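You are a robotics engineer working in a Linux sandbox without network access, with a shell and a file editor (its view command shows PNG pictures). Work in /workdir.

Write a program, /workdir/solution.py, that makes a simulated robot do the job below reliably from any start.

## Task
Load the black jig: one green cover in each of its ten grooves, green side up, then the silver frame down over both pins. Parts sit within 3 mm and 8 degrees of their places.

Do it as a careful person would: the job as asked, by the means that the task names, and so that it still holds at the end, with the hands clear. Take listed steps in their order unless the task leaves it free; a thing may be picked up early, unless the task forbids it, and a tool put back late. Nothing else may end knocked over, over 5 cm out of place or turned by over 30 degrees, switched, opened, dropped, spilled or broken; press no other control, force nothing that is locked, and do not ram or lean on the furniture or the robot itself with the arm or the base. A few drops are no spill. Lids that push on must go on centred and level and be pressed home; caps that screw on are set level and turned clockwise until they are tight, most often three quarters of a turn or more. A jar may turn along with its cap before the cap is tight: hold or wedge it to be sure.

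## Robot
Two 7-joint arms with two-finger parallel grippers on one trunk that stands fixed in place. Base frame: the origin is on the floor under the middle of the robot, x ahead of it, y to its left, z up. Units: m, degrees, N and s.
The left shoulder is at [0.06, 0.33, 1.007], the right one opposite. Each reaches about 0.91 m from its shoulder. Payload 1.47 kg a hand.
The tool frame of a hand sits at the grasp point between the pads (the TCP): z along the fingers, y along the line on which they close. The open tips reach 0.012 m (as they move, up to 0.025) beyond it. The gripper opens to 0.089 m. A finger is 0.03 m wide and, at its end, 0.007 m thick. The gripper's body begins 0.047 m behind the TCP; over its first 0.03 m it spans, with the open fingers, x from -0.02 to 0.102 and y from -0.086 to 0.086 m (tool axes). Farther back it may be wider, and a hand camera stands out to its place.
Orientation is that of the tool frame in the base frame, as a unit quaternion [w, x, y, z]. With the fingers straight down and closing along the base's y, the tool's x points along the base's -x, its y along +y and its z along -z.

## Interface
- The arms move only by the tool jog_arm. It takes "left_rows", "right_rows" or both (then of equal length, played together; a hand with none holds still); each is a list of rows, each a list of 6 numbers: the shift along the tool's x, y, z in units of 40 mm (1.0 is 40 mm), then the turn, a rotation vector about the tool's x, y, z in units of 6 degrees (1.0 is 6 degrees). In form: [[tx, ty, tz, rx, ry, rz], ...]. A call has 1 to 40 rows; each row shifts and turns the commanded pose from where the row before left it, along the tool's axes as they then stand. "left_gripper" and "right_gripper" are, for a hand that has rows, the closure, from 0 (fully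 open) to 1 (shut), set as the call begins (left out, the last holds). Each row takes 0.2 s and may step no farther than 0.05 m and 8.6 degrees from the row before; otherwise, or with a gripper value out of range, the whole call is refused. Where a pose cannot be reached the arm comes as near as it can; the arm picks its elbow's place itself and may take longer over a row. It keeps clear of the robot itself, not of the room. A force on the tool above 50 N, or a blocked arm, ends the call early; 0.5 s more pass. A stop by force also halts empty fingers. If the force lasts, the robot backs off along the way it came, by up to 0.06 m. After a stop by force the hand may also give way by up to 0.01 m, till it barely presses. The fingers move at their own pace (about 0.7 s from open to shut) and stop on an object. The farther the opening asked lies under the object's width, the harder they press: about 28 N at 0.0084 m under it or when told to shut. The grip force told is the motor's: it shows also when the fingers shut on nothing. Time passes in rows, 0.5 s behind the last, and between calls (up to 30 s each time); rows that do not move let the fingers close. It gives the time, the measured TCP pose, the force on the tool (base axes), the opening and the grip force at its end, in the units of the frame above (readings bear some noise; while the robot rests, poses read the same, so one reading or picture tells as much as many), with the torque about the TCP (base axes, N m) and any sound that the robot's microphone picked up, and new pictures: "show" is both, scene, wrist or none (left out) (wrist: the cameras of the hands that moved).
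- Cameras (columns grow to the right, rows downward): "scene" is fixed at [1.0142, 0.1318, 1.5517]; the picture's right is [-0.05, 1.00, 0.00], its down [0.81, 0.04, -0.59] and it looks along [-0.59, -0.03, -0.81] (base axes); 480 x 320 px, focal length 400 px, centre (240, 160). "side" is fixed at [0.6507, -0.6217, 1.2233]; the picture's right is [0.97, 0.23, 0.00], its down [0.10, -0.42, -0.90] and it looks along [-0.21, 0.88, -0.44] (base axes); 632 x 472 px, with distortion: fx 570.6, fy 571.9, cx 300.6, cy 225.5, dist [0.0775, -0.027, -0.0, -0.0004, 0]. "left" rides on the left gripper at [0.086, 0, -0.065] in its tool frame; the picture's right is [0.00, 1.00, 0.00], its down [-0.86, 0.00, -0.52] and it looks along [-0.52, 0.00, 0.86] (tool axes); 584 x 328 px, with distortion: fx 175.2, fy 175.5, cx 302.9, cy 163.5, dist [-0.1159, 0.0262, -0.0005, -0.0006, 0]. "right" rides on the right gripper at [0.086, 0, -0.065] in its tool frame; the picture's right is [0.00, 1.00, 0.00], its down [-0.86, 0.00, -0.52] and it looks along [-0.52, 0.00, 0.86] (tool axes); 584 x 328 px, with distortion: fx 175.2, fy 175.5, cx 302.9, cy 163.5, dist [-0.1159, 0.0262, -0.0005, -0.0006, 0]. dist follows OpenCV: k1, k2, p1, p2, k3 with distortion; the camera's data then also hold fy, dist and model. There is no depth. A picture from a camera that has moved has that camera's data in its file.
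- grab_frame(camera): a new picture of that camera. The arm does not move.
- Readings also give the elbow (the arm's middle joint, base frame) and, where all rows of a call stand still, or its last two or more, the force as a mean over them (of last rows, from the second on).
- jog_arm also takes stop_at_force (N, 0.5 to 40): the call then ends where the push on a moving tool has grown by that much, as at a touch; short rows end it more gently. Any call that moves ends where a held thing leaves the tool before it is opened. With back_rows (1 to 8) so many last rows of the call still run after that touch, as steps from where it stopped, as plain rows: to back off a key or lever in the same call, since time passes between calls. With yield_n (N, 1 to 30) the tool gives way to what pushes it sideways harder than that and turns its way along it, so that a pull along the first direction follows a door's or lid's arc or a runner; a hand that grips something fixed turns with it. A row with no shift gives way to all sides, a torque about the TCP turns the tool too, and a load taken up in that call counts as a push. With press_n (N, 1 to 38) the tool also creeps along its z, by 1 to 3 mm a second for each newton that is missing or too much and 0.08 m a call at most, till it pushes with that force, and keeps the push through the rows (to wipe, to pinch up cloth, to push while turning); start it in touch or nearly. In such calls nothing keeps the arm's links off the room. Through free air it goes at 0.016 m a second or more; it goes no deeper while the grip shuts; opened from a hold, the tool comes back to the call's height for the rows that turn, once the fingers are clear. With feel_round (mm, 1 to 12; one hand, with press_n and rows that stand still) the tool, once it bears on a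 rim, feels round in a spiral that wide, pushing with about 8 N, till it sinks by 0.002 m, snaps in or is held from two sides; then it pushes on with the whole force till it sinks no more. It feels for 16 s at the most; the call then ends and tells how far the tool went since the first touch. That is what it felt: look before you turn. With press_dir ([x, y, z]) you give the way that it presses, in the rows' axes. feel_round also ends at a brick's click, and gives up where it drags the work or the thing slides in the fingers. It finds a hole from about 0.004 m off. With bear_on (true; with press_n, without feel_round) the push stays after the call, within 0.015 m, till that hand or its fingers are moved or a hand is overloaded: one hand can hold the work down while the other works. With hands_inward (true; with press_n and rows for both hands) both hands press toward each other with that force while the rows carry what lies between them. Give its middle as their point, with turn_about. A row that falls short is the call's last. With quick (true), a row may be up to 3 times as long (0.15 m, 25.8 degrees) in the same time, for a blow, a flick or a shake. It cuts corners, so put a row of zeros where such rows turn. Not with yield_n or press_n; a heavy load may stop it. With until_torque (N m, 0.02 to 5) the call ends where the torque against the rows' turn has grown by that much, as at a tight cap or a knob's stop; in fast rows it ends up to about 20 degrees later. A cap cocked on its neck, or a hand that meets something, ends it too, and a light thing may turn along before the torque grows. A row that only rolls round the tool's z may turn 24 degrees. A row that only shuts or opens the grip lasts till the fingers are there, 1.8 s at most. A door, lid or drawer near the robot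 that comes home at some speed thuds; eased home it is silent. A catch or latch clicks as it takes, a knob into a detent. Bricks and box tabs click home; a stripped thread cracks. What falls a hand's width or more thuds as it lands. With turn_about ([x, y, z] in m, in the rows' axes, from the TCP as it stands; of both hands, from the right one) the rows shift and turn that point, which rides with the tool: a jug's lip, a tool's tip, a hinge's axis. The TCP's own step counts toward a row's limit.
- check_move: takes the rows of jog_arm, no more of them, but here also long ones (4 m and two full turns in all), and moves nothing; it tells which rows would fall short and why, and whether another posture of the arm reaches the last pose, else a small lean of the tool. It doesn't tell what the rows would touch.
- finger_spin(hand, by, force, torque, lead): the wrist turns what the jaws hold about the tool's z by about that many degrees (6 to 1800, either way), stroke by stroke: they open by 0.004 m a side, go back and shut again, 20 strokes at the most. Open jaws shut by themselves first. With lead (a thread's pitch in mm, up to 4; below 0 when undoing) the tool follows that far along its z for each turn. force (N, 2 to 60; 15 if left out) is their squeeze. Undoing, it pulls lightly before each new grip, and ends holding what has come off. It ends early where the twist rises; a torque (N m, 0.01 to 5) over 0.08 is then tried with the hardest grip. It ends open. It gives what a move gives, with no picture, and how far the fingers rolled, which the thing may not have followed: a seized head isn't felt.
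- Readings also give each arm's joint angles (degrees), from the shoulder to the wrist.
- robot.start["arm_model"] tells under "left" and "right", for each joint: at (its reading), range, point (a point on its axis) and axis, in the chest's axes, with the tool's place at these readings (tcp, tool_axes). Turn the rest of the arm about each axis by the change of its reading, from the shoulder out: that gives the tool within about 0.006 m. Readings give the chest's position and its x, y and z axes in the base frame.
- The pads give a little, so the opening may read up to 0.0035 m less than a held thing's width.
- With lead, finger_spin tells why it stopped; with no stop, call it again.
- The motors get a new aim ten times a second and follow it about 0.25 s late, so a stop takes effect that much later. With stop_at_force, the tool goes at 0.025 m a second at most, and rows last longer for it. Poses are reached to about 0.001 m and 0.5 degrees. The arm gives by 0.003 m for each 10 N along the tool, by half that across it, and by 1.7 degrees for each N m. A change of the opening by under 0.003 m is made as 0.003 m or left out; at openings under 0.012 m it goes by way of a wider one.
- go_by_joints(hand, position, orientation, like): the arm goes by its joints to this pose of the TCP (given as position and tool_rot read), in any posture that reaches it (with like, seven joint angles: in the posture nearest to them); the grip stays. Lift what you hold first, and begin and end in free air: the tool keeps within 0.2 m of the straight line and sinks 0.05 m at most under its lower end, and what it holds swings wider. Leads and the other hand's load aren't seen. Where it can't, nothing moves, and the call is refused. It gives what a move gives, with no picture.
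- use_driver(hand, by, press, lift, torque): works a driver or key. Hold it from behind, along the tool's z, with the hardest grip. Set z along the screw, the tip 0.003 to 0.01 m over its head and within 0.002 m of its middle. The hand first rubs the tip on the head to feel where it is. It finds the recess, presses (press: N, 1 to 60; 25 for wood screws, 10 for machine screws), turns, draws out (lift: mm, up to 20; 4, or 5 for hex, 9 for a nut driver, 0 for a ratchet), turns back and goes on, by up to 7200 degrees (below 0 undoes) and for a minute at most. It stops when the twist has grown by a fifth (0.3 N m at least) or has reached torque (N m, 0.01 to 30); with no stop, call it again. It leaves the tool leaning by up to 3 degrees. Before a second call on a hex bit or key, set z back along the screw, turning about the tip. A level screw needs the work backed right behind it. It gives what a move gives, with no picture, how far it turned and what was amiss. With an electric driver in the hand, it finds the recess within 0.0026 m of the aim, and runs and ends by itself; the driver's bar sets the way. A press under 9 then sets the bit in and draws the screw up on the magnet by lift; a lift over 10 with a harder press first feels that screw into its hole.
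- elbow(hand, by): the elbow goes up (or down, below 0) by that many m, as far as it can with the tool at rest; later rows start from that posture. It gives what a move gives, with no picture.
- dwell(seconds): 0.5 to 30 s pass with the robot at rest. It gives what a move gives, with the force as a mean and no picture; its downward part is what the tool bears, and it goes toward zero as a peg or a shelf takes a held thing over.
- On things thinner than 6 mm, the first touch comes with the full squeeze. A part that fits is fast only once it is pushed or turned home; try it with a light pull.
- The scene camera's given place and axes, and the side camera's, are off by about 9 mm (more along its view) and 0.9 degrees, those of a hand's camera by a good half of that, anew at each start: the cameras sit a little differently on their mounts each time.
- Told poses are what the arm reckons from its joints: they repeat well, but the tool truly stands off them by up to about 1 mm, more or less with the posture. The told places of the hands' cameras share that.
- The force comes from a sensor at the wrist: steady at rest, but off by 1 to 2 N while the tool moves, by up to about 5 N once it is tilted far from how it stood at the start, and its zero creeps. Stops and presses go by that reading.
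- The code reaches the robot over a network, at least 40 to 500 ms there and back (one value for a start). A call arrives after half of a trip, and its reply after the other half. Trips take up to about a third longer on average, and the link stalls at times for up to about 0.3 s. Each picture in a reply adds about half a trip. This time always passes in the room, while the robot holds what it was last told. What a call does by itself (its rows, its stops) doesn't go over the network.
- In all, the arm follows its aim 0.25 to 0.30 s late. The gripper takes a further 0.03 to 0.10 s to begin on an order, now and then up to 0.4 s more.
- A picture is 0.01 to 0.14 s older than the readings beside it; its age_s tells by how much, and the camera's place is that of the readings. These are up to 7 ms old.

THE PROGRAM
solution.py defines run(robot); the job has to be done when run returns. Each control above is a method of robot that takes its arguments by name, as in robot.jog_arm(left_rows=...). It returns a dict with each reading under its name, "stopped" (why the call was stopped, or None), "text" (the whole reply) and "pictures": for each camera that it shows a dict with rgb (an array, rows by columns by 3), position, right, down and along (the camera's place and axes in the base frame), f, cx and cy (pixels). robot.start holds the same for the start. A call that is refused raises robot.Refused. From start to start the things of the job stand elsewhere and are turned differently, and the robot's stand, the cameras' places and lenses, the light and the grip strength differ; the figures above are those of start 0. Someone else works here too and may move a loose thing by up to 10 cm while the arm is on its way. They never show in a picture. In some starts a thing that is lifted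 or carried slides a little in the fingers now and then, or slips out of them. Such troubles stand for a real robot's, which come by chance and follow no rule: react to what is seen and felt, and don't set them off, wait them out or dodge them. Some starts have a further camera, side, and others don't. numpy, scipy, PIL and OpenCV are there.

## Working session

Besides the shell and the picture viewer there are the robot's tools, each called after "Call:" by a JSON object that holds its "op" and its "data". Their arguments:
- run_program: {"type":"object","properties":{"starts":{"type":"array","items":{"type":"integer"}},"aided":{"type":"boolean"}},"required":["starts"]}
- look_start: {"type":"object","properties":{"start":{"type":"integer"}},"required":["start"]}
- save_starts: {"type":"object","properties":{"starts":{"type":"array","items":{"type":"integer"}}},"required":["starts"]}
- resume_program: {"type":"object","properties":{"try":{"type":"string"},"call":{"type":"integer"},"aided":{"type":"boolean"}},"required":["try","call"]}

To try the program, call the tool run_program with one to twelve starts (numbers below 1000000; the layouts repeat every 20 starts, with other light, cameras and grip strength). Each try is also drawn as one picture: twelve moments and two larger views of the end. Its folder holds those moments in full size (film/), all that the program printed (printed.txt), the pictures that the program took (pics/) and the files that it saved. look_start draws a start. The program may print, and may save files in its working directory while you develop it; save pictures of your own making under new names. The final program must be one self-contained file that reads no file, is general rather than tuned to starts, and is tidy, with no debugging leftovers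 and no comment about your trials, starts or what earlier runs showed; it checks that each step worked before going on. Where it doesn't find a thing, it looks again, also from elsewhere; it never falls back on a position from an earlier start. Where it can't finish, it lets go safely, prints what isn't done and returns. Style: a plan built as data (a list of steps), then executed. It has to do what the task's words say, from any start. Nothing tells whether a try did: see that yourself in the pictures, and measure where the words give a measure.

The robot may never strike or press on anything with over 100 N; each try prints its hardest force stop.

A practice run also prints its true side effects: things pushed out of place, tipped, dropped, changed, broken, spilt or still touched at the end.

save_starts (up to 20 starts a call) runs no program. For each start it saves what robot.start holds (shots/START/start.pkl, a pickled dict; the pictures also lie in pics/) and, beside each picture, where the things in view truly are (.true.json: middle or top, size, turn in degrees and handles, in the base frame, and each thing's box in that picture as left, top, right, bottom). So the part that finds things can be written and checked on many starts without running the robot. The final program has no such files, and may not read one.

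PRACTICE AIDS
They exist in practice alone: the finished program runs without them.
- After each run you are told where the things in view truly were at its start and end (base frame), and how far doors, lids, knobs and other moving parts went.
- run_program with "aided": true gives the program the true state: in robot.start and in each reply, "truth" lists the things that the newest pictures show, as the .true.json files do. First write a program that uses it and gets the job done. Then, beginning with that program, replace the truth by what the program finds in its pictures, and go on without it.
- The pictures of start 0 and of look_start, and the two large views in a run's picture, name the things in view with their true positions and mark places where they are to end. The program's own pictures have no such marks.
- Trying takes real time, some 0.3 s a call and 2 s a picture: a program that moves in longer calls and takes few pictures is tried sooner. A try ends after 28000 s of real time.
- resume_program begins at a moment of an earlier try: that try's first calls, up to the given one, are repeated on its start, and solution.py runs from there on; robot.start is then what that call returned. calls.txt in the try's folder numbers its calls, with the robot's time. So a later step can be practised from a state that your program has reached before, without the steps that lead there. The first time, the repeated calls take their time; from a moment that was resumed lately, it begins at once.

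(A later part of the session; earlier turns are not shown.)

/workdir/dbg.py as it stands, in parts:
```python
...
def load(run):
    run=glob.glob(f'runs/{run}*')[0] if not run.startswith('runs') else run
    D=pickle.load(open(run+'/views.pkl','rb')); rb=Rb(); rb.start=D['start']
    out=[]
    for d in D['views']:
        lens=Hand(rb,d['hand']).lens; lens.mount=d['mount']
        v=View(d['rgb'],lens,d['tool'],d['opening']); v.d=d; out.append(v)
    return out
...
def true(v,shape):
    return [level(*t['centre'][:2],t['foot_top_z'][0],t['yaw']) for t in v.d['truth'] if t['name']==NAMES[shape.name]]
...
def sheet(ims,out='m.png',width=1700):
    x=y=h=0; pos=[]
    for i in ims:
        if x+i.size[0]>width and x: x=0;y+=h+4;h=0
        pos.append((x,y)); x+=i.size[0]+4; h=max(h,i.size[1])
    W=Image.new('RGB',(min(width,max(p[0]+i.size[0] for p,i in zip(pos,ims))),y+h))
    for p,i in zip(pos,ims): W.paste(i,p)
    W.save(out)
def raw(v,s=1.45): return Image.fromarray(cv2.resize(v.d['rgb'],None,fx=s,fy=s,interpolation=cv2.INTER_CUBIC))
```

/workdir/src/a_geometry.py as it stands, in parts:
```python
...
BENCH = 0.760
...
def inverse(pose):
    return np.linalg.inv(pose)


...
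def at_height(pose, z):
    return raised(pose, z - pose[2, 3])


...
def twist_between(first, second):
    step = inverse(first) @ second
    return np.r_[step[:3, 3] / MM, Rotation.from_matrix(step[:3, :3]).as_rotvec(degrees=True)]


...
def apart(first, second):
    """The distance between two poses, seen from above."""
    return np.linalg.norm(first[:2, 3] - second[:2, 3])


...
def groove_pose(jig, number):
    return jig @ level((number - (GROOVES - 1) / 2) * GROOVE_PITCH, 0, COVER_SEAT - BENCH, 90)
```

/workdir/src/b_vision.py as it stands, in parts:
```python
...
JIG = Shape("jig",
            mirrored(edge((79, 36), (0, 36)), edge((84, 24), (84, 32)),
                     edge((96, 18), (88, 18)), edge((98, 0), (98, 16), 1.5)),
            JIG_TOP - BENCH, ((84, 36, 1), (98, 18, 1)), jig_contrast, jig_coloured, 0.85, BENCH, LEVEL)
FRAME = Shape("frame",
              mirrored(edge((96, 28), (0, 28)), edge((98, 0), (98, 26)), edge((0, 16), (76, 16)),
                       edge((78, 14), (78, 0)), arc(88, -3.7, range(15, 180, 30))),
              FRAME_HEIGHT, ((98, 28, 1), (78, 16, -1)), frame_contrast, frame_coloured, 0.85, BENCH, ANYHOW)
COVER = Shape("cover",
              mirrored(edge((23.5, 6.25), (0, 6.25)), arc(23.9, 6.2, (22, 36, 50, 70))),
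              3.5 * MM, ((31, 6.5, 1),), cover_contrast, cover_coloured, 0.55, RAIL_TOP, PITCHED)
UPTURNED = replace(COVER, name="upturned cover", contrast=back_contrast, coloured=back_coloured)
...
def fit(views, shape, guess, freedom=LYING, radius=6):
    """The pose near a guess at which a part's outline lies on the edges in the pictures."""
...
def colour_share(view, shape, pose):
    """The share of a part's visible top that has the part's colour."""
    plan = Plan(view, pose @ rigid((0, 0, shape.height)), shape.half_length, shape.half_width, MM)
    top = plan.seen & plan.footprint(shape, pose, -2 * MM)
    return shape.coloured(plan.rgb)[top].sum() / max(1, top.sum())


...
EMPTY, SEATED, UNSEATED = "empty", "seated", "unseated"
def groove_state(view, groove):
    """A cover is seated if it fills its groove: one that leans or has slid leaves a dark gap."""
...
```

```bash
cd /workdir && cat src/c_hands.py src/d_routes.py
```

```text
# ---------------------------------------------------------------- the hands

STILL = [0.0] * 6
ROW_UNITS = (40, 40, 40, 6, 6, 6)
MOST_ROWS = 40


class Hand:
    """One arm with its gripper and its camera."""

    def __init__(self, robot, name):
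        self.robot, self.name, self.reply = robot, name, robot.start
        model = robot.start["arm_model"][name]
        self.shoulder = np.add(robot.start["chest position"], model["point"][1])
        self.wrist_sense = np.sign(model["axis"][6][2])
        self.height_error = 0.0
        self.lens = Lens(robot.start["pictures"][name], self.pose)
        self.told_mount = self.lens.mount

    def reading(self, name):
        return self.reply[f"{self.name}_{name}"]

    @property
    def pose(self):
        w, x, y, z = self.reading("tool_rot")
        return rigid(np.subtract(self.reading("position"), (0, 0, self.height_error)),
                     Rotation.from_quat((x, y, z, w)).as_rotvec(degrees=True))

    @property
    def opening(self):
        return self.reading("gripper_width")

    @property
    def tip_height(self):
        return moved(self.pose, tip_corners(self.opening))[:, 2].reshape(2, 2).mean(axis=1).min()

    def outward(self, tool):
        dx, dy = tool[:2, 3] - self.shoulder[:2]
        return np.degrees(np.arctan2(dy, dx))

    def wrist_of(self, tool):
        return moved(tool, (0, 0, -WRIST_BEHIND)) - self.shoulder

    def stretch(self, tool):
        x, y, z = self.wrist_of(tool)
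        return np.hypot(np.hypot(x, y) - WRIST_ASIDE, z)

    def strain(self, tool):
        """How awkward a tool pose is: near 0 when easy, infinite when out of reach."""
        stretch = (self.stretch(tool) - EASY_STRETCH) / (FULL_STRETCH - EASY_STRETCH)
        twist = abs(wrapped(heading(tool) - self.outward(tool))) / WRIST_TURN
        return np.inf if max(stretch, twist) > 1 else 2 * max(0.0, stretch) + twist ** 2

    def within_reach(self, tool):
        """The pose, drawn level toward the shoulder as far as easy reach needs."""
        inward = -self.wrist_of(tool) * (1, 1, 0)
        while self.stretch(tool) > EASY_STRETCH:
            tool = shifted(tool, inward / 200)
        return tool

    def rows_to(self, target, stride):
        """A straight line to a pose; the hand swings round on the side that its wrist allows."""
        start = self.pose
        wrist, outward = self.wrist_sense * self.reading("joint angles")[6], self.outward(target)
        swing = outward + wrapped(heading(target) - outward) - wrist - wrapped(heading(start) - wrist)
        lean = twist_between(rigid(turn=(0, 0, swing)) @ start, target)[3:]
        shift = target[:3, 3] - start[:3, 3]
        count = 1 + int(max(np.linalg.norm(shift) / stride, (abs(swing) + np.linalg.norm(lean)) / 7))
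        path = []
        for share in np.linspace(0, 1, count + 1):
            path.append(rigid(turn=(0, 0, share * swing)) @ start @ rigid(turn=share * lean))
            path[-1][:3, 3] = start[:3, 3] + share * shift
        return [(twist_between(*pair) / ROW_UNITS).tolist() for pair in zip(path, path[1:])]

    def play(self, rows, **options):
        """Returns why the rows were stopped, or None."""
        for first in range(0, len(rows), MOST_ROWS):
            part = {f"{self.name}_rows": rows[first:first + MOST_ROWS]}
            self.reply = self.robot.jog_arm(**part, **options)
            if self.reply["stopped"]:
                return self.reply["stopped"]
        return None

    def move(self, target, stride=30 * MM):
        """Go to a pose through free air."""
        for _ in range(3):
            stopped = self.play(self.rows_to(target, stride) + [STILL])
            if stopped:
                raise Trouble(f"the {self.name} hand was stopped ({stopped})")
            if is_near(self.pose, target, 4 * MM, 2):
                return
        raise Trouble(f"the {self.name} hand did not get where it was sent")

    def settle(self, target):
        """Take out what is left of the error near a pose."""
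        for _ in range(5):
            if is_near(self.pose, target, 0.45 * MM, 0.4):
                return
            self.move(target)

    def feel_toward(self, target, stride=3 * MM, force=2.5):
        """Go slowly toward a pose. Returns whether a touch ended the way."""
        return bool(self.play(self.rows_to(target, stride) + [STILL], stop_at_force=force))

    def rise(self, by):
        if by > 0:
            self.move(shifted(self.pose, (0, 0, by)), 12 * MM)

    def open_to(self, opening):
        closure = float(np.clip(1 - opening / FULL_OPENING, 0, 1))
        self.play([STILL] * 4, **{f"{self.name}_gripper": closure})

    def look(self):
        self.play([STILL], show="wrist")
        return View(self.reply["pictures"][self.name]["rgb"], self.lens, self.pose, self.opening)

    def look_at(self, place, stance):
        """Look at a place with the fingers open."""
        if self.opening < FULL_OPENING - 3 * MM:
            self.open_to(FULL_OPENING)
        tips = level(*place[:2, 3], CLEAR + stance.height, stance.yaw) @ rigid((-stance.back, 0, 0))
        self.move(self.within_reach(tool_for(tips, stance.lean, FULL_OPENING)), 40 * MM)
        return self.look()


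# Where the fingertips stand for a look: so far before the place, and so far above all the parts.
Stance = namedtuple("Stance", "yaw lean back height")


# ---------------------------------------------------------------- grips and routes

# tool: the tool's pose in the part's frame; width: what the fingers close on; approach and release:
# their openings before and after; cost: how much less the grip is liked than the best one.
Grip = namedtuple("Grip", "tool width approach release cost")
Route = namedtuple("Route", "cost hand grip start end")


def cover_grips(beside_pin):
    """Grips across a cover. For a groove beside a pin, the fingers keep off the middle."""
    grips = []
    for rank, lean in enumerate((12, 18, 24, 30, 36)):
        ahead = max(10, 4.5 + 17 * np.tan(np.radians(lean))) if beside_pin else -6
        tool = tool_for(rigid((ahead * MM, 0, 0.2 * MM)), lean, COVER_WIDTH)
        grips.append(Grip(tool, COVER_WIDTH, 24 * MM, 17.8 * MM, 0.4 * rank))
    return grips


def frame_grips():
    """Grips across the frame's middle and, for a longer reach, on one of its end bars."""
    grips = []
    for rank, lean in enumerate((0, 10, 20)):
        corner = rigid((-FINGER_HALF_WIDTH * (1 - lean / 30), 0, 2 * MM))
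        grips.append(Grip(tool_for(corner, lean, FRAME_WIDTH), FRAME_WIDTH, 72 * MM, 66 * MM, 0.3 * rank))
    for (rank, lean), end in itertools.product(enumerate((20, 28, 36)), (1, -1)):
        corner = level(end * PIN_PLACE, 0, 1.7 * MM, 90) @ rigid((-7 * MM, 0, 0))
        tool = tool_for(corner, lean, FRAME_END_BAR)
        grips.append(Grip(tool, FRAME_END_BAR, 30 * MM, 27 * MM, 2.5 + 0.4 * rank))
    return grips


def best_route(hands, grips, source, goal):
    """The easiest way for one hand to take a part from a pose to another one, or None."""
    routes = [Route(grip.cost + hand.strain(start @ grip.tool) + hand.strain(end @ grip.tool),
                    hand, grip, start, end)
              for hand, grip, start, end in itertools.product(hands, grips, both_ways(source), both_ways(goal))]
    best = min(routes, key=lambda route: route.cost)
    return best if np.isfinite(best.cost) else None
```

```bash
cd /workdir && cat src/e_job.py src/z_debug.py src/x_drop.py dbg.py tr.sh
```

```text
# ---------------------------------------------------------------- the job

LEFT, RIGHT = 0, 1
EMPTY, SEATED, ASTRAY = "empty", "seated", "astray"
WORK_AREA = level(0.64, 0.05, BENCH, 0), (0.30, 0.52)
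PARKING = [tool_for(level(0.35, y, 1.0, 0), 0, FULL_OPENING) for y in (0.5, -0.5)]
LOOKOUTS = [(LEFT, 0.60, 0.14), (RIGHT, 0.60, -0.10), (LEFT, 0.52, 0.28), (LEFT, 0.66, 0.02),
            (RIGHT, 0.50, -0.02), (RIGHT, 0.66, -0.24), (LEFT, 0.68, 0.34)]
OVERVIEW = Stance(0, 24, 0.07, 0.13)
CLOSE_UP = Stance(0, 18, 0.065, 0.005)
ALL_ROUND = [Stance(0, 26, 0.08, 0.07), Stance(-35, 8, 0.06, 0.03), Stance(-65, 14, 0.01, 0.005),
             Stance(5, 20, 0.035, 0.005), Stance(65, 14, 0.01, 0.005), Stance(35, 8, 0.06, 0.03)]
COVER_DROP = 6.4 * MM
ASIDE = 70 * MM

# A part in a hand: its pose in the tool frame, and the route that it is on.
Load = namedtuple("Load", "shape pose route")


def hovering(part):
    return at_height(part, max(CLEAR, part[2, 3] + 15 * MM))


def groove_state(view, jig, number):
    groove = groove_pose(jig, number)
    if colour_share(view, COVER, groove) < 0.3:
        return EMPTY
    found = fit([view], COVER, groove, LYING, 5)
    along, across, _, _, _, turn = abs(twist_between(groove, found.pose))
    return SEATED if is_sure(found, 0.3) and along < 2.5 and across < 0.85 and turn < 2 else ASTRAY


class Job:
    """The steps of the job, and what is known about the parts."""

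    def __init__(self, robot):
        self.hands = [Hand(robot, "left"), Hand(robot, "right")]
        self.lookouts = list(LOOKOUTS)
        self.load = None
        self.forget()

    def forget(self):
        self.jig, self.grooves, self.covers, self.overviews = None, {}, [], []

    # -------- the hands' turns

    def park(self, hand):
        parking = PARKING[self.hands.index(hand)]
        if not is_near(hand.pose, parking, 10 * MM, 5):
            hand.rise(CLEAR + 20 * MM - hand.tip_height)
            hand.move(parking, 40 * MM)

    def park_both(self):
        for hand in self.hands:
            self.park(hand)

    def call(self, hand):
        """Give the bench to one hand."""
        self.park(self.hands[1 - self.hands.index(hand)])
        return hand

    def nearest_hand(self, place):
        return min(self.hands, key=lambda hand: np.linalg.norm(place[:3, 3] - hand.shoulder))

    # -------- getting to know the hands

    def calibrate(self, side):
        """Feel for the bench, then find how the camera sits on the hand."""
        hand = self.call(self.hands[side])
        hand.lens.mount = hand.told_mount
        for x, y in [place for owner, *place in self.lookouts if owner == side]:
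            view = hand.look_at(level(x, y, BENCH, 0), OVERVIEW)
            parts = [(shape, search(view, shape, *WORK_AREA)) for shape in (JIG, FRAME)]
            parts = [(shape, pose) for shape, pose in parts if pose is not None]
            if parts:
                break
        else:
            raise Trouble("neither the jig nor the frame was found")
        shape, pose = min(parts, key=lambda part: np.linalg.norm(part[1][:3, 3] - hand.shoulder))
        self.feel_bench(hand, view, pose)
        seen = []
        for stance in ALL_ROUND:
            view = hand.look_at(pose, stance._replace(yaw=stance.yaw + hand.outward(pose)))
            fitted = search(view, shape, pose, (0.14, 0.14))
            if fitted is not None:
                seen.append((view, turned_like(fitted, pose)))
        if len(seen) < len(ALL_ROUND) - 2 or calibrate_mount(hand.lens, shape, seen) > 0.6:
            raise Trouble(f"the {hand.name} camera's pictures of the {shape.name} do not agree")

    def feel_bench(self, hand, view, part):
        """Touch a bare spot near a part, to learn at what reading the fingertips meet the bench."""
        plan = Plan(view, WORK_AREA[0], *WORK_AREA[1], 3 * MM)
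        bare = (bench_coloured(plan.rgb) > 0.8) & plan.seen
        room = cv2.distanceTransform(bare.astype(np.uint8), cv2.DIST_L2, 3) * plan.cell
        merit = 6 * np.minimum(room, 45 * MM) - np.linalg.norm(plan.points - part[:3, 3], axis=-1)
        for cell in np.argsort(-merit, axis=None):
            spot = level(*plan.points.reshape(-1, 3)[cell], 0)
            touch = tool_for(spot @ rigid((-12 * MM, 0, 0)), 12, COVER_WIDTH)
            if room.flat[cell] > 25 * MM and spot[0, 3] < part[0, 3] and hand.stretch(touch) < EASY_STRETCH:
                break
        else:
            raise Trouble("no bare bench was found to feel")
        hand.open_to(COVER_WIDTH)
        hand.move(shifted(touch, (0, 0, CLEAR - BENCH)))
        touched = (hand.feel_toward(shifted(touch, (0, 0, 8 * MM)))
                   or hand.feel_toward(shifted(touch, (0, 0, -8 * MM)), MM))
        error = hand.tip_height - BENCH
        hand.rise(CLEAR - hand.tip_height)
        under = Plan(hand.look_at(spot, CLOSE_UP), spot, 16 * MM, 15 * MM, MM)
        green = np.mean(under.rgb[..., 1] > under.rgb[..., 0] + 12)
        if not touched or abs(error) > 6 * MM or green < 0.97:
            raise Trouble("the bench was not felt where it was seen")
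        hand.height_error += error

    # -------- finding the parts

    def survey(self):
        """Pictures from high above the bench, each taken when it is first needed."""
        for number, (side, x, y) in enumerate(self.lookouts):
            if number == len(self.overviews):
                self.overviews.append(self.call(self.hands[side]).look_at(level(x, y, BENCH, 0), OVERVIEW))
            yield self.overviews[number]

    def find(self, shape):
        for view in self.survey():
            pose = search(view, shape, *WORK_AREA)
            if pose is not None:
                return at_height(pose, BENCH)
        raise Trouble(f"the {shape.name} was not found")

    def follow_jig(self, view):
        """Bring the jig's pose up to date; it is loose and may have been moved."""
        found = fit([view], JIG, self.jig)
        if not is_sure(found):
            pose = search(view, JIG, self.jig, (0.22, 0.18))
            if pose is None:
                raise Trouble("the jig is not where it was")
            found = fit([view], JIG, turned_like(at_height(pose, BENCH), self.jig))
        self.jig = found.pose

    def jig_stays(self, view):
        """Whether a view from close above the jig, which shows its ends poorly, agrees with its pose."""
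        found = fit([view], JIG, self.jig)
        along, across, _, _, _, turn = abs(twist_between(self.jig, found.pose))
        return is_sure(found, 0.3) and along < 6 and across < 2 and turn < 1.5

    def look_at_jig(self):
        hand = self.call(self.nearest_hand(self.jig))
        yaw = hand.outward(self.jig) + wrapped(heading(self.jig) + 90 - hand.outward(self.jig), 180)
        return hand.look_at(self.jig, CLOSE_UP._replace(yaw=yaw))

    def inspect_grooves(self):
        if self.jig is None:
            self.jig = self.find(JIG)
        view = self.look_at_jig()
        self.follow_jig(view)
        self.grooves = {number: groove_state(view, self.jig, number) for number in range(GROOVES)}

    def grooves_that_are(self, *states):
        return [number for number, state in self.grooves.items() if state in states]

    def find_covers(self):
        taken = [groove_pose(self.jig, number) for number in self.grooves_that_are(SEATED)]
        for view in self.survey():
            for pose in search_covers(view, *WORK_AREA, taken):
                if all(apart(pose, known) > 20 * MM for known in self.covers):
                    self.covers.append(pose)
            if len(self.covers) + len(taken) >= GROOVES:
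                break
        if not self.covers:
            raise Trouble("no loose cover was found")

    def sight(self, view, shape, near):
        """Where a part lies that the hand hovers over."""
        if shape is FRAME:
            pose = search(view, FRAME, near, (0.22, 0.18))
            if pose is not None:
                return turned_like(fit([view], FRAME, at_height(pose, BENCH)).pose, near)
        else:
            taken = [groove_pose(self.jig, number) for number in self.grooves_that_are(SEATED)]
            poses = search_covers(view, near, (0.06, 0.03), taken)
            if poses:
                pose = fit([view], COVER, min(poses, key=lambda pose: apart(pose, near)), LYING_ANY_HEIGHT).pose
                z = min((RAIL_TOP, BENCH), key=lambda z: abs(z - pose[2, 3]))
                return turned_like(fit([view], COVER, at_height(pose, z)).pose, near)
        raise Trouble(f"the {shape.name} is not where it was")

    # -------- taking and carrying

    def pick(self, shape, grips, source, goal):
        route = best_route(self.hands, grips, source, goal)
        if route is None:
            raise Trouble(f"no hand can take the {shape.name} to the jig")
        hand, grip, part = self.call(route.hand), route.grip, route.start
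        hand.open_to(grip.approach)
        hand.move(hovering(part) @ grip.tool)
        part = self.sight(hand.look(), shape, part)
        if not is_near(at_height(part, route.start[2, 3]), route.start, 8 * MM, 8):
            return self.pick(shape, grips, part, goal)
        hand.move(hovering(part) @ grip.tool)
        if hand.feel_toward(part @ grip.tool) and (hand.pose @ inverse(grip.tool))[2, 3] > part[2, 3] + 1.5 * MM:
            raise Trouble(f"the fingers met something on their way to the {shape.name}")
        hand.settle(part @ grip.tool)
        hand.open_to(grip.width - 4.3 * MM if shape is COVER else 0)
        self.load = Load(shape, inverse(grip.tool), route._replace(start=part))
        self.overviews = []
        self.check_grip()
        hand.rise(hovering(part)[2, 3] - part[2, 3])
        self.check_grip()
        return hand

    def is_holding(self):
        route = self.load.route
        return abs(route.hand.opening - route.grip.width) < 2 * MM

    def check_grip(self):
        if not self.is_holding():
            raise Trouble(f"the {self.load.shape.name} is not in the fingers")

    def sight_load(self):
        """Measure how the part sits in the hand, and where the jig is."""
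        shape, pose, route = self.load
        view = route.hand.look()
        self.check_grip()
        found = fit([view], shape, view.tool @ pose, LYING if shape is COVER else ANYHOW, 7)
        if not is_sure(found, 0.3):
            raise Trouble(f"the {shape.name} has shifted in the fingers")
        self.load = Load(shape, inverse(view.tool) @ found.pose, route)
        view.hide_held(shape, found.pose)
        return view

    def tool_to_put(self, part):
        return turned_like(part, self.load.route.end) @ inverse(self.load.pose)

    def bring_to_jig(self, goal_of):
        """Carry the load to the jig's side, look from there, and go on to above its place."""
        hand = self.load.route.hand
        for _ in range(3):
            before, above = self.jig, self.tool_to_put(hovering(goal_of(self.jig)))
            hand.move(min((shifted(above, side * self.jig[:3, 1]) for side in (ASIDE, -ASIDE)),
                          key=lambda tool: apart(tool @ hand.lens.mount, self.jig) + hand.strain(tool)))
            self.follow_jig(self.sight_load())
            if is_near(before, self.jig, 15 * MM, 10):
                break
        above = self.tool_to_put(hovering(goal_of(self.jig)))
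        if not np.isfinite(hand.strain(above)):
            raise Trouble(f"the jig is out of the {hand.name} hand's reach")
        hand.move(above)

    def let_go(self):
        route, self.load = self.load.route, None
        route.hand.open_to(route.grip.release)
        route.hand.rise(max(CLEAR + 2 * MM - route.hand.tip_height, 10 * MM))

    def recover(self):
        """Put back what a hand holds, lift the hands off the parts and forget where these were."""
        if self.load is not None:
            hand, start = self.load.route.hand, self.load.route.start
            if self.is_holding():
                hand.rise(CLEAR - hand.tip_height)
                hand.move(hovering(start) @ inverse(self.load.pose))
                hand.feel_toward(start @ inverse(self.load.pose), 2 * MM)
            self.let_go()
        for hand in self.hands:
            hand.rise(CLEAR - hand.tip_height)
        self.forget()
        self.lookouts.append(self.lookouts.pop(0))

    # -------- the covers

    def load_covers(self, count):
        """See to it that so many covers are seated."""
        if not self.grooves:
            self.inspect_grooves()
        while self.grooves_that_are(ASTRAY) or len(self.grooves_that_are(SEATED)) < count:
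            if self.grooves_that_are(ASTRAY):
                raise Trouble("a cover is astray")
            self.load_next_groove()

    def load_next_groove(self):
        """Work from the left hand's side to the right hand's, on the jig and among the covers."""
        def rightness(pose):
            return -np.linalg.norm(pose[:3, 3] - self.hands[RIGHT].shoulder)

        if not self.covers:
            self.find_covers()
        number = min(self.grooves_that_are(EMPTY), key=lambda k: rightness(groove_pose(self.jig, k)))
        self.covers.sort(key=lambda pose: -pose[1, 3])

        def release_pose(jig):
            return shifted(groove_pose(jig, number), (0, 0, COVER_DROP))

        grips = cover_grips(beside_pin=number in (0, GROOVES - 1))
        hand = self.pick(COVER, grips, self.covers.pop(0), release_pose(self.jig))
        for attempt in range(3):
            before = self.jig
            self.bring_to_jig(release_pose)
            touched = hand.feel_toward(self.tool_to_put(release_pose(self.jig)))
            view = self.sight_load()
            if not touched and (self.jig_stays(view) or attempt and is_near(before, self.jig, MM, 0.5)):
                break
            hand.rise(CLEAR - hand.tip_height)
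        else:
            raise Trouble("the cover could not be brought down to its groove")
        hand.settle(self.tool_to_put(release_pose(self.jig)))
        self.check_grip()
        self.let_go()
        self.grooves[number] = groove_state(hand.look(), self.jig, number)
        if self.grooves[number] != SEATED:
            self.inspect_grooves()
        if self.grooves[number] == EMPTY:
            raise Trouble("the cover is not in its groove")

    def check_covers(self):
        self.inspect_grooves()
        self.load_covers(GROOVES)

    # -------- the frame

    def seat_frame(self):
        def seat(jig):
            return at_height(jig, FRAME_SEAT)

        if self.jig is None:
            self.check_covers()
        hand = self.pick(FRAME, frame_grips(), self.find(FRAME), seat(self.jig))
        self.bring_to_jig(seat)
        self.sight_load()
        hand.settle(self.tool_to_put(at_height(self.jig, PIN_TOP + 3 * MM)))
        hand.feel_toward(self.tool_to_put(at_height(self.jig, FRAME_SEAT - MM)), MM, 4)
        if (hand.pose @ self.load.pose)[2, 3] > FRAME_SEAT + 3 * MM:
            raise Trouble("the frame did not go down over the pins")
        self.check_grip()
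        self.let_go()
        self.check_frame()

    def check_frame(self):
        view = self.look_at_jig()
        seat = at_height(self.jig, FRAME_SEAT)
        found = fit([view], FRAME, seat, ANYHOW)
        if not (is_sure(found) and is_near(seat, found.pose, 2.5 * MM, 2)):
            raise Trouble("the frame is not seated")


Step = namedtuple("Step", "what action arguments")
TRIES = 5

PLAN = [
    Step("turn the hands to the bench", Job.park_both, ()),
    Step("calibrate the right hand", Job.calibrate, (RIGHT,)),
    Step("calibrate the left hand", Job.calibrate, (LEFT,)),
    *[Step(f"seat cover {count}", Job.load_covers, (count,)) for count in range(1, GROOVES + 1)],
    Step("check all ten covers", Job.check_covers, ()),
    Step("put the frame over the pins", Job.seat_frame, ()),
    Step("take the hands clear", Job.park_both, ()),
]


def carry_out(job, step, robot):
    """Try a step a few times. Returns whether it worked."""
    for _ in range(TRIES):
        try:
            step.action(job, *step.arguments)
            return True
        except (Trouble, robot.Refused) as trouble:
            print(f"{step.what}: {trouble}")
        try:
            job.recover()
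        except (Trouble, robot.Refused) as trouble:
            print(f"making room for another try: {trouble}")
    return False


def run(robot):
    job = Job(robot)
    for number, step in enumerate(PLAN):
        if not carry_out(job, step, robot):
            carry_out(job, PLAN[-1], robot)
            print("Not done: " + "; ".join(step.what for step in PLAN[number:-1]))
            return
    print("Done: ten covers are seated and the frame is down over both pins.")


# ================= practice logging (not part of the final program)
import pickle, sys, time as _time, traceback
_LOG, _VIEWS, _OUT = [], [], open("debug.txt", "w")
_STATE = {"truth": [], "t": 0, "calls": 0}
def _say(*a):
    print(f"[{_STATE['t']:.0f}s c{_STATE['calls']}]", *a, file=_OUT, flush=True)
def _r(x, n=1):
    return np.round(np.asarray(x, float), n).tolist()
_NAMES = {"jig": "black grooved jig", "frame": "hold-down frame", "cover": "green cover"}
def _true(shape, pose, truth=None):
    ts = [t for t in (truth if truth is not None else _STATE["truth"]) if t["name"] == _NAMES[shape.name]]
    if not ts: return ""
    t = min(ts, key=lambda t: np.linalg.norm(np.array(t["centre"][:2]) - pose[:2, 3]))
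    return f"err {_r((pose[:3,3]-[*t['centre'][:2], t['foot_top_z'][0]])*1e3)} {wrapped(heading(pose)-t['yaw'],180):.1f} tilt {t['tilt']}"
_play = Hand.play
def _play2(self, rows, **o):
    s = _play(self, rows, **o)
    _STATE["t"] = self.reply["time_s"]; _STATE["calls"] += 1 + (len(rows) - 1) // 40
    if self.reply.get("truth"):
        _STATE["truth"] = self.reply["truth"]
        for t in self.reply["truth"]:
            if t["name"] in ("black grooved jig", "hold-down frame", "ribbed cover rest"):
                p = np.r_[t["centre"], t["yaw"] / 1000]; o = _STATE.get(t["name"], p); _STATE[t["name"]] = p
                if np.abs(p - o).max() > 0.0015 and t["centre"][2] < 0.78: _say("MOVED", t["name"], _r((p - o) * 1e3))
    if self.reply.get("sound"): _say("SOUND", self.reply["sound"])
    if "hear" in self.reply["text"] or "sound" in self.reply["text"]: _say("TEXT", [l for l in self.reply["text"].split("\n") if "hear" in l or "sound" in l])
    if s: _say("STOP", self.name, _r(self.pose[:3, 3], 4), "tip", round(self.tip_height, 4), self.reading("ft_force"), self.opening, s[:150])
    return s
Hand.play = _play2
_look = Hand.look
def _look2(self):
    v = _look(self); v.number = len(_VIEWS)
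    _VIEWS.append(dict(hand=self.name, rgb=np.asarray(self.reply["pictures"][self.name]["rgb"], np.uint8), tool=v.tool, opening=v.opening,
                       mount=self.lens.mount, truth=self.reply.get("truth"), by=sys._getframe(1).f_code.co_name, call=_STATE["calls"], q=self.reading("joint angles")))
    _say("look", v.number, self.name, _VIEWS[-1]["by"], _r(v.tool[:3, 3], 3), f"yaw {heading(v.tool):.0f} lean {tilt(v.tool):.0f} w {self.opening} F {self.reading('grasp_force')}", self.reading("joint angles"))
    return v
Hand.look = _look2
_fit = fit
def fit(views, shape, guess, freedom=LYING, radius=6):
    f = _fit(views, shape, guess, freedom, radius)
    by = sys._getframe(1).f_code.co_name
    if by not in ("<listcomp>", "search_covers"):
        _say("   fit", by, shape.name, "v", views[0].number, _r(f.pose[:3, 3], 4), f"{heading(f.pose):.1f} tilt {tilt(f.pose):.1f} moved", _r(twist_between(guess, f.pose), 2), f"s{f.support:.2f} v{f.shown:.2f}", _true(shape, f.pose))
    return f
_cal = calibrate_mount
def calibrate_mount(lens, shape, seen):
    told = lens.mount; m = _cal(lens, shape, seen)
    _say("CAL", shape.name, len(seen), _r((lens.mount - told)[:3, 3] * 1e3, 2), _r(twist_between(told, lens.mount)[3:], 2), "misfit", round(m, 2))
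    return m
_gs = groove_state
def groove_state(view, jig, number):
    s = _gs(view, jig, number)
    if s != EMPTY: _say("   groove", number, s)
    return s
_recover = Job.recover
def _recover2(self):
    _say("RECOVER"); return _recover(self)
Job.recover = _recover2
_init = Trouble.__init__
def _init2(self, *a):
    _say("TROUBLE", *a); Exception.__init__(self, *a)
Trouble.__init__ = _init2
_run = run
def run(robot):
    try:
        _run(robot)
    except Exception:
        print(traceback.format_exc()[-900:])
    finally:
        pickle.dump(dict(views=_VIEWS, start=robot.start), open("views.pkl", "wb"))

def _run(robot):
    job = Job(robot); job.park_both(); job.calibrate(LEFT); job.hands[RIGHT].shoulder = job.hands[RIGHT].shoulder + (-1, 0, 0)
    job.inspect_grooves(); job.find_covers(); job.covers.sort(key=lambda p: -p[1, 3])
    spots = [(0, 0), (2, 12), (4, 25), (6, 38), (8, 50), (1, 70), (5, 85), "rest", "rest", "bench"]
    for cover, spot in zip(list(job.covers), spots):
        try:
            hand = job.pick(COVER, cover_grips(False), cover, groove_pose(job.jig, 4))
            if isinstance(spot, tuple):
                above = job.tool_to_put(hovering(groove_pose(job.jig, spot[0])))
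                side = -np.sign(job.jig[0, 1])
                hand.move(shifted(above, side * (spot[1] + 40) * MM * job.jig[:3, 1]))
                target = shifted(above, side * (spot[1] - 20) * MM * job.jig[:3, 1])
            elif spot == "rest":
                target = shifted(hand.pose, (0.01, 0.06, 0))
            else:
                hand.move(shifted(hand.pose, (0.06, 0.0, 0))); target = shifted(hand.pose, (0.0, 0.06, 0))
            hand.play(hand.rows_to(target, 0.02) + [STILL] * 3, left_gripper=0.7)
            job.load = None
            v = hand.look()
            t = min([t for t in hand.reply["truth"] if t["name"] == "green cover"], key=lambda t: np.linalg.norm(np.subtract(t["centre"][:2], hand.pose[:2, 3])))
            print(spot, t["centre"], t["yaw"], t["tilt"], t["foot_top_z"])
        except Trouble as e:
            print(spot, e); job.load = None
    job.look_at_jig(); job.hands[0].look_at(job.jig, OVERVIEW)
    print([(t["centre"], t["tilt"]) for t in job.hands[0].reply["truth"] if t["name"] == "green cover"])
exec(open('clean.py').read())
import pickle,glob,sys
from PIL import Image
class Rb: pass
def load(run):
    run=glob.glob(f'runs/{run}*')[0] if not run.startswith('runs') else run
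    D=pickle.load(open(run+'/views.pkl','rb')); rb=Rb(); rb.start=D['start']
    out=[]
    for d in D['views']:
        lens=Hand(rb,d['hand']).lens; lens.mount=d['mount']
        v=View(d['rgb'],lens,d['tool'],d['opening']); v.d=d; out.append(v)
    return out
NAMES={"jig": "black grooved jig", "frame": "hold-down frame", "cover": "green cover"}
def true(v,shape):
    return [level(*t['centre'][:2],t['foot_top_z'][0],t['yaw']) for t in v.d['truth'] if t['name']==NAMES[shape.name]]
def draw(v,items,scale=5,margin=14,radius=3,size=None):
    im=cv2.resize(v.d['rgb'],None,fx=scale,fy=scale,interpolation=cv2.INTER_CUBIC); allp=[]
    for shape,pose in items:
        e=find_edges(v,shape,pose,radius); px=v.project(moved(pose,np.c_[shape.outline[:,:2],np.full(len(shape.outline),shape.height)])); allp.append(px)
        P=lambda p: tuple(np.round((p+0.5)*scale-0.5).astype(int).tolist())
        for p,s in zip(px,e.shown): cv2.circle(im,P(p),1,(255,0,0) if s else (0,0,255),-1)
        for p in e.pixels: cv2.circle(im,P(p),1,(255,255,0),-1)
    a=np.vstack(allp); lo=np.maximum(a.min(0)-margin,0).astype(int)*scale; hi=(a.max(0)+margin).astype(int)*scale
    return Image.fromarray(im[lo[1]:hi[1],lo[0]:hi[0]])
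def sheet(ims,out='m.png',width=1700):
    x=y=h=0; pos=[]
    for i in ims:
        if x+i.size[0]>width and x: x=0;y+=h+4;h=0
        pos.append((x,y)); x+=i.size[0]+4; h=max(h,i.size[1])
    W=Image.new('RGB',(min(width,max(p[0]+i.size[0] for p,i in zip(pos,ims))),y+h))
    for p,i in zip(pos,ims): W.paste(i,p)
    W.save(out)
def raw(v,s=1.45): return Image.fromarray(cv2.resize(v.d['rgb'],None,fx=s,fy=s,interpolation=cv2.INTER_CUBIC))
#!/bin/bash
# usage: tr.sh run-prefix [lines before]
for d in runs/$1*; do echo "== $d"; grep -B${2:-4} TROUBLE $d/debug.txt | cut -c1-215; grep -E "STOP|MOVED|SOUND|TEXT" $d/debug.txt | cut -c1-150; done
```

View /workdir/start0/pics/000_scene.png

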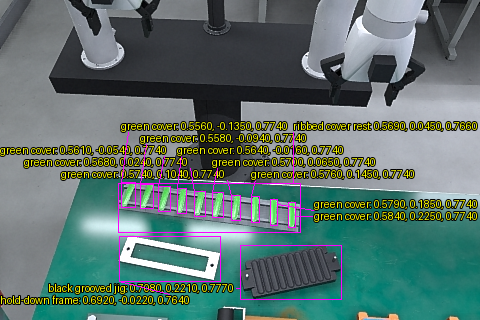

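```bash
cd /workdir && ls runs && cat t2.py t3.py && cat runs/010_start20/printed.txt | head -40 && python - <<'E'
import json
d=json.load(open('shots/0/pics/000_scene.true.json')) if False else None
import glob
print(glob.glob('shots/*')[:30])
E
```

```text
002_start1
003_start2
004_start2
005_start2
006_start2
007_start2
008_start2
009_start1
009_start14
009_start2
009_start8
010_start20
010_start23
010_start24
010_start25
010_start26
010_start27
010_start29
010_start30
011_start23
011_start26
011_start29
exec(open('dbg.py').read())
import time
np.set_printoptions(suppress=True,precision=1)
AREA=level(0.64, 0.05, BENCH, 0), (0.30, 0.52)
for r in ('011_start23','011_start26'):
    vs=load(r)
    for v in vs[-2:]:
        T=[t for t in v.d['truth'] if t['name']=='green cover']
        for shape in (COVER,UPTURNED):
            t0=time.time(); P=search(v,shape,*AREA)
            out=[]
            for p in P:
                c=moved(p,(0,0,0.0025)); t=min(T,key=lambda t:np.linalg.norm(c[:2]-t['centre'][:2])); d=(c-t['centre'])*1e3
                out.append(f"{d.round(0).astype(int).tolist()} t{tilt(p):.0f}/{t['tilt']}" if np.hypot(*d[:2])<20 else f"FALSE{c.round(2).tolist()}")
            print(r,shape.name,len(P),'of',sum((t['tilt']>90)==(shape is UPTURNED) for t in T),f'{time.time()-t0:.1f}s',*out)
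vs=load('010_start20')
for n in (50,51,60,62):
    v=vs[n]; jig=fit([v],JIG,true(v,JIG)[0]).pose; G=[groove_pose(jig,k) for k in range(10)]
    S=[groove_state(v,g) for g in G]; print(n,[s[0] for s in S])
    for g,s in zip(G,S):
        if s==UNSEATED and n>50:
            p=cover_along(v,g,[g for g,s in zip(G,S) if s==SEATED]); print('  ',None if p is None else twist_between(g,p), twist_between(g,turned_like(min(true(v,COVER),key=lambda c:apart(c,g)),g)))
exec(open('dbg.py').read())
import sys
for r in sorted(sum([glob.glob('runs/'+p+'*') for p in sys.argv[1:]],[])):
    D=pickle.load(open(r+'/views.pkl','rb'))['views']
    T=D[-1]['truth']
    if not T: continue
    J=[t for t in T if t['name']==NAMES['jig']]
    if not J: continue
    C=np.array([t['centre'] for t in T if t['name']=='green cover']); J=J[0]
    rel=[(d['tool'],d['hand']) for d in D if d['by']=='load_next_groove']
    out=[]
    for c in C:
        tool,hand=min(rel,key=lambda x:abs((inverse(x[0])@np.r_[c,1])[1]))
        h=np.radians(J['yaw']+90+ (0 if abs(wrapped(J['yaw']+90-heading(tool)))<90 else 180))
        out.append((hand[0],1e3*(c[:2]-J['centre'][:2])@[np.cos(h),np.sin(h)]))
    print(r[5:],' '.join(f'{h}{a:+.1f}' for h,a in out))
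check all ten covers: a cover is astray
Done: ten covers are seated and the frame is down over both pins.
['shots/3', 'shots/8', 'shots/5', 'shots/17', 'shots/9', 'shots/2', 'shots/11', 'shots/13', 'shots/6', 'shots/14', 'shots/19', 'shots/7', 'shots/0', 'shots/10', 'shots/18', 'shots/15', 'shots/12', 'shots/16', 'shots/4', 'shots/1']
```

```bash
cd /workdir && cat src/a_geometry.py src/b_vision.py src/c_hands.py > clean.py && cat > t4.py <<'E'
exec(open('dbg.py').read())
import sys, collections
np.set_printoptions(suppress=True,precision=1)
cnt=collections.Counter()
for r in sorted(glob.glob('runs/009*')+glob.glob('runs/010*')):
    vs=load(r)
    for n,v in enumerate(vs):
        by=v.d['by']
        if not v.d['truth'] or not true(v,JIG): continue
        if by not in('load_next_groove','look_at'): continue
        J=true(v,JIG)[0]; F=true(v,FRAME)
        if F and apart(F[0],J)<0.03: continue
        if by=='look_at' and not (apart(v.tool,J)<0.1 and v.tool[2,3]<0.83 and n>20): continue
        jig=fit([v],JIG,at_height(J,BENCH)).pose if by=='look_at' else fit([vs[n-2]],JIG,at_height(J,BENCH)).pose
        C=[t for t in v.d['truth'] if t['name']=='green cover']
        ks=range(10) if by=='look_at' else [min(range(10),key=lambda k:abs((inverse(v.tool)@groove_pose(jig,k))[1,3]))]
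        for k in ks:
            g=groove_pose(jig,k); c=min(C,key=lambda t:np.linalg.norm(t['centre'][:2]-g[:2,3]))
            t=SEATED if np.linalg.norm(c['centre'][:2]-g[:2,3])<0.005 else EMPTY
            if t==SEATED and c['tilt']>8: t=UNSEATED
            s=groove_state(v,g); cnt[by,t,s]+=1
            if s!=t: print(r,n,by,k,t,s,round(colour_share(v,COVER,g),2),round(colour_share(v,UPTURNED,g),2),twist_between(g,fit([v],COVER,g).pose))
print(cnt)
E
python t4.py 2>&1 | tail -40; python - <<'E'
exec(open('/workdir/dbg.py').read())
a=load('011_start23'); b=load('011_start26'); c=load('010_start20')
sheet([raw(a[-1]),raw(b[-1]),raw(c[0]),raw(a[-2])])
E
```

```text
Counter({('look_at', 'seated', 'seated'): 211, ('look_at', 'empty', 'empty'): 156, ('load_next_groove', 'seated', 'seated'): 119, ('look_at', 'unseated', 'unseated'): 3, ('load_next_groove', 'unseated', 'unseated'): 1})
```

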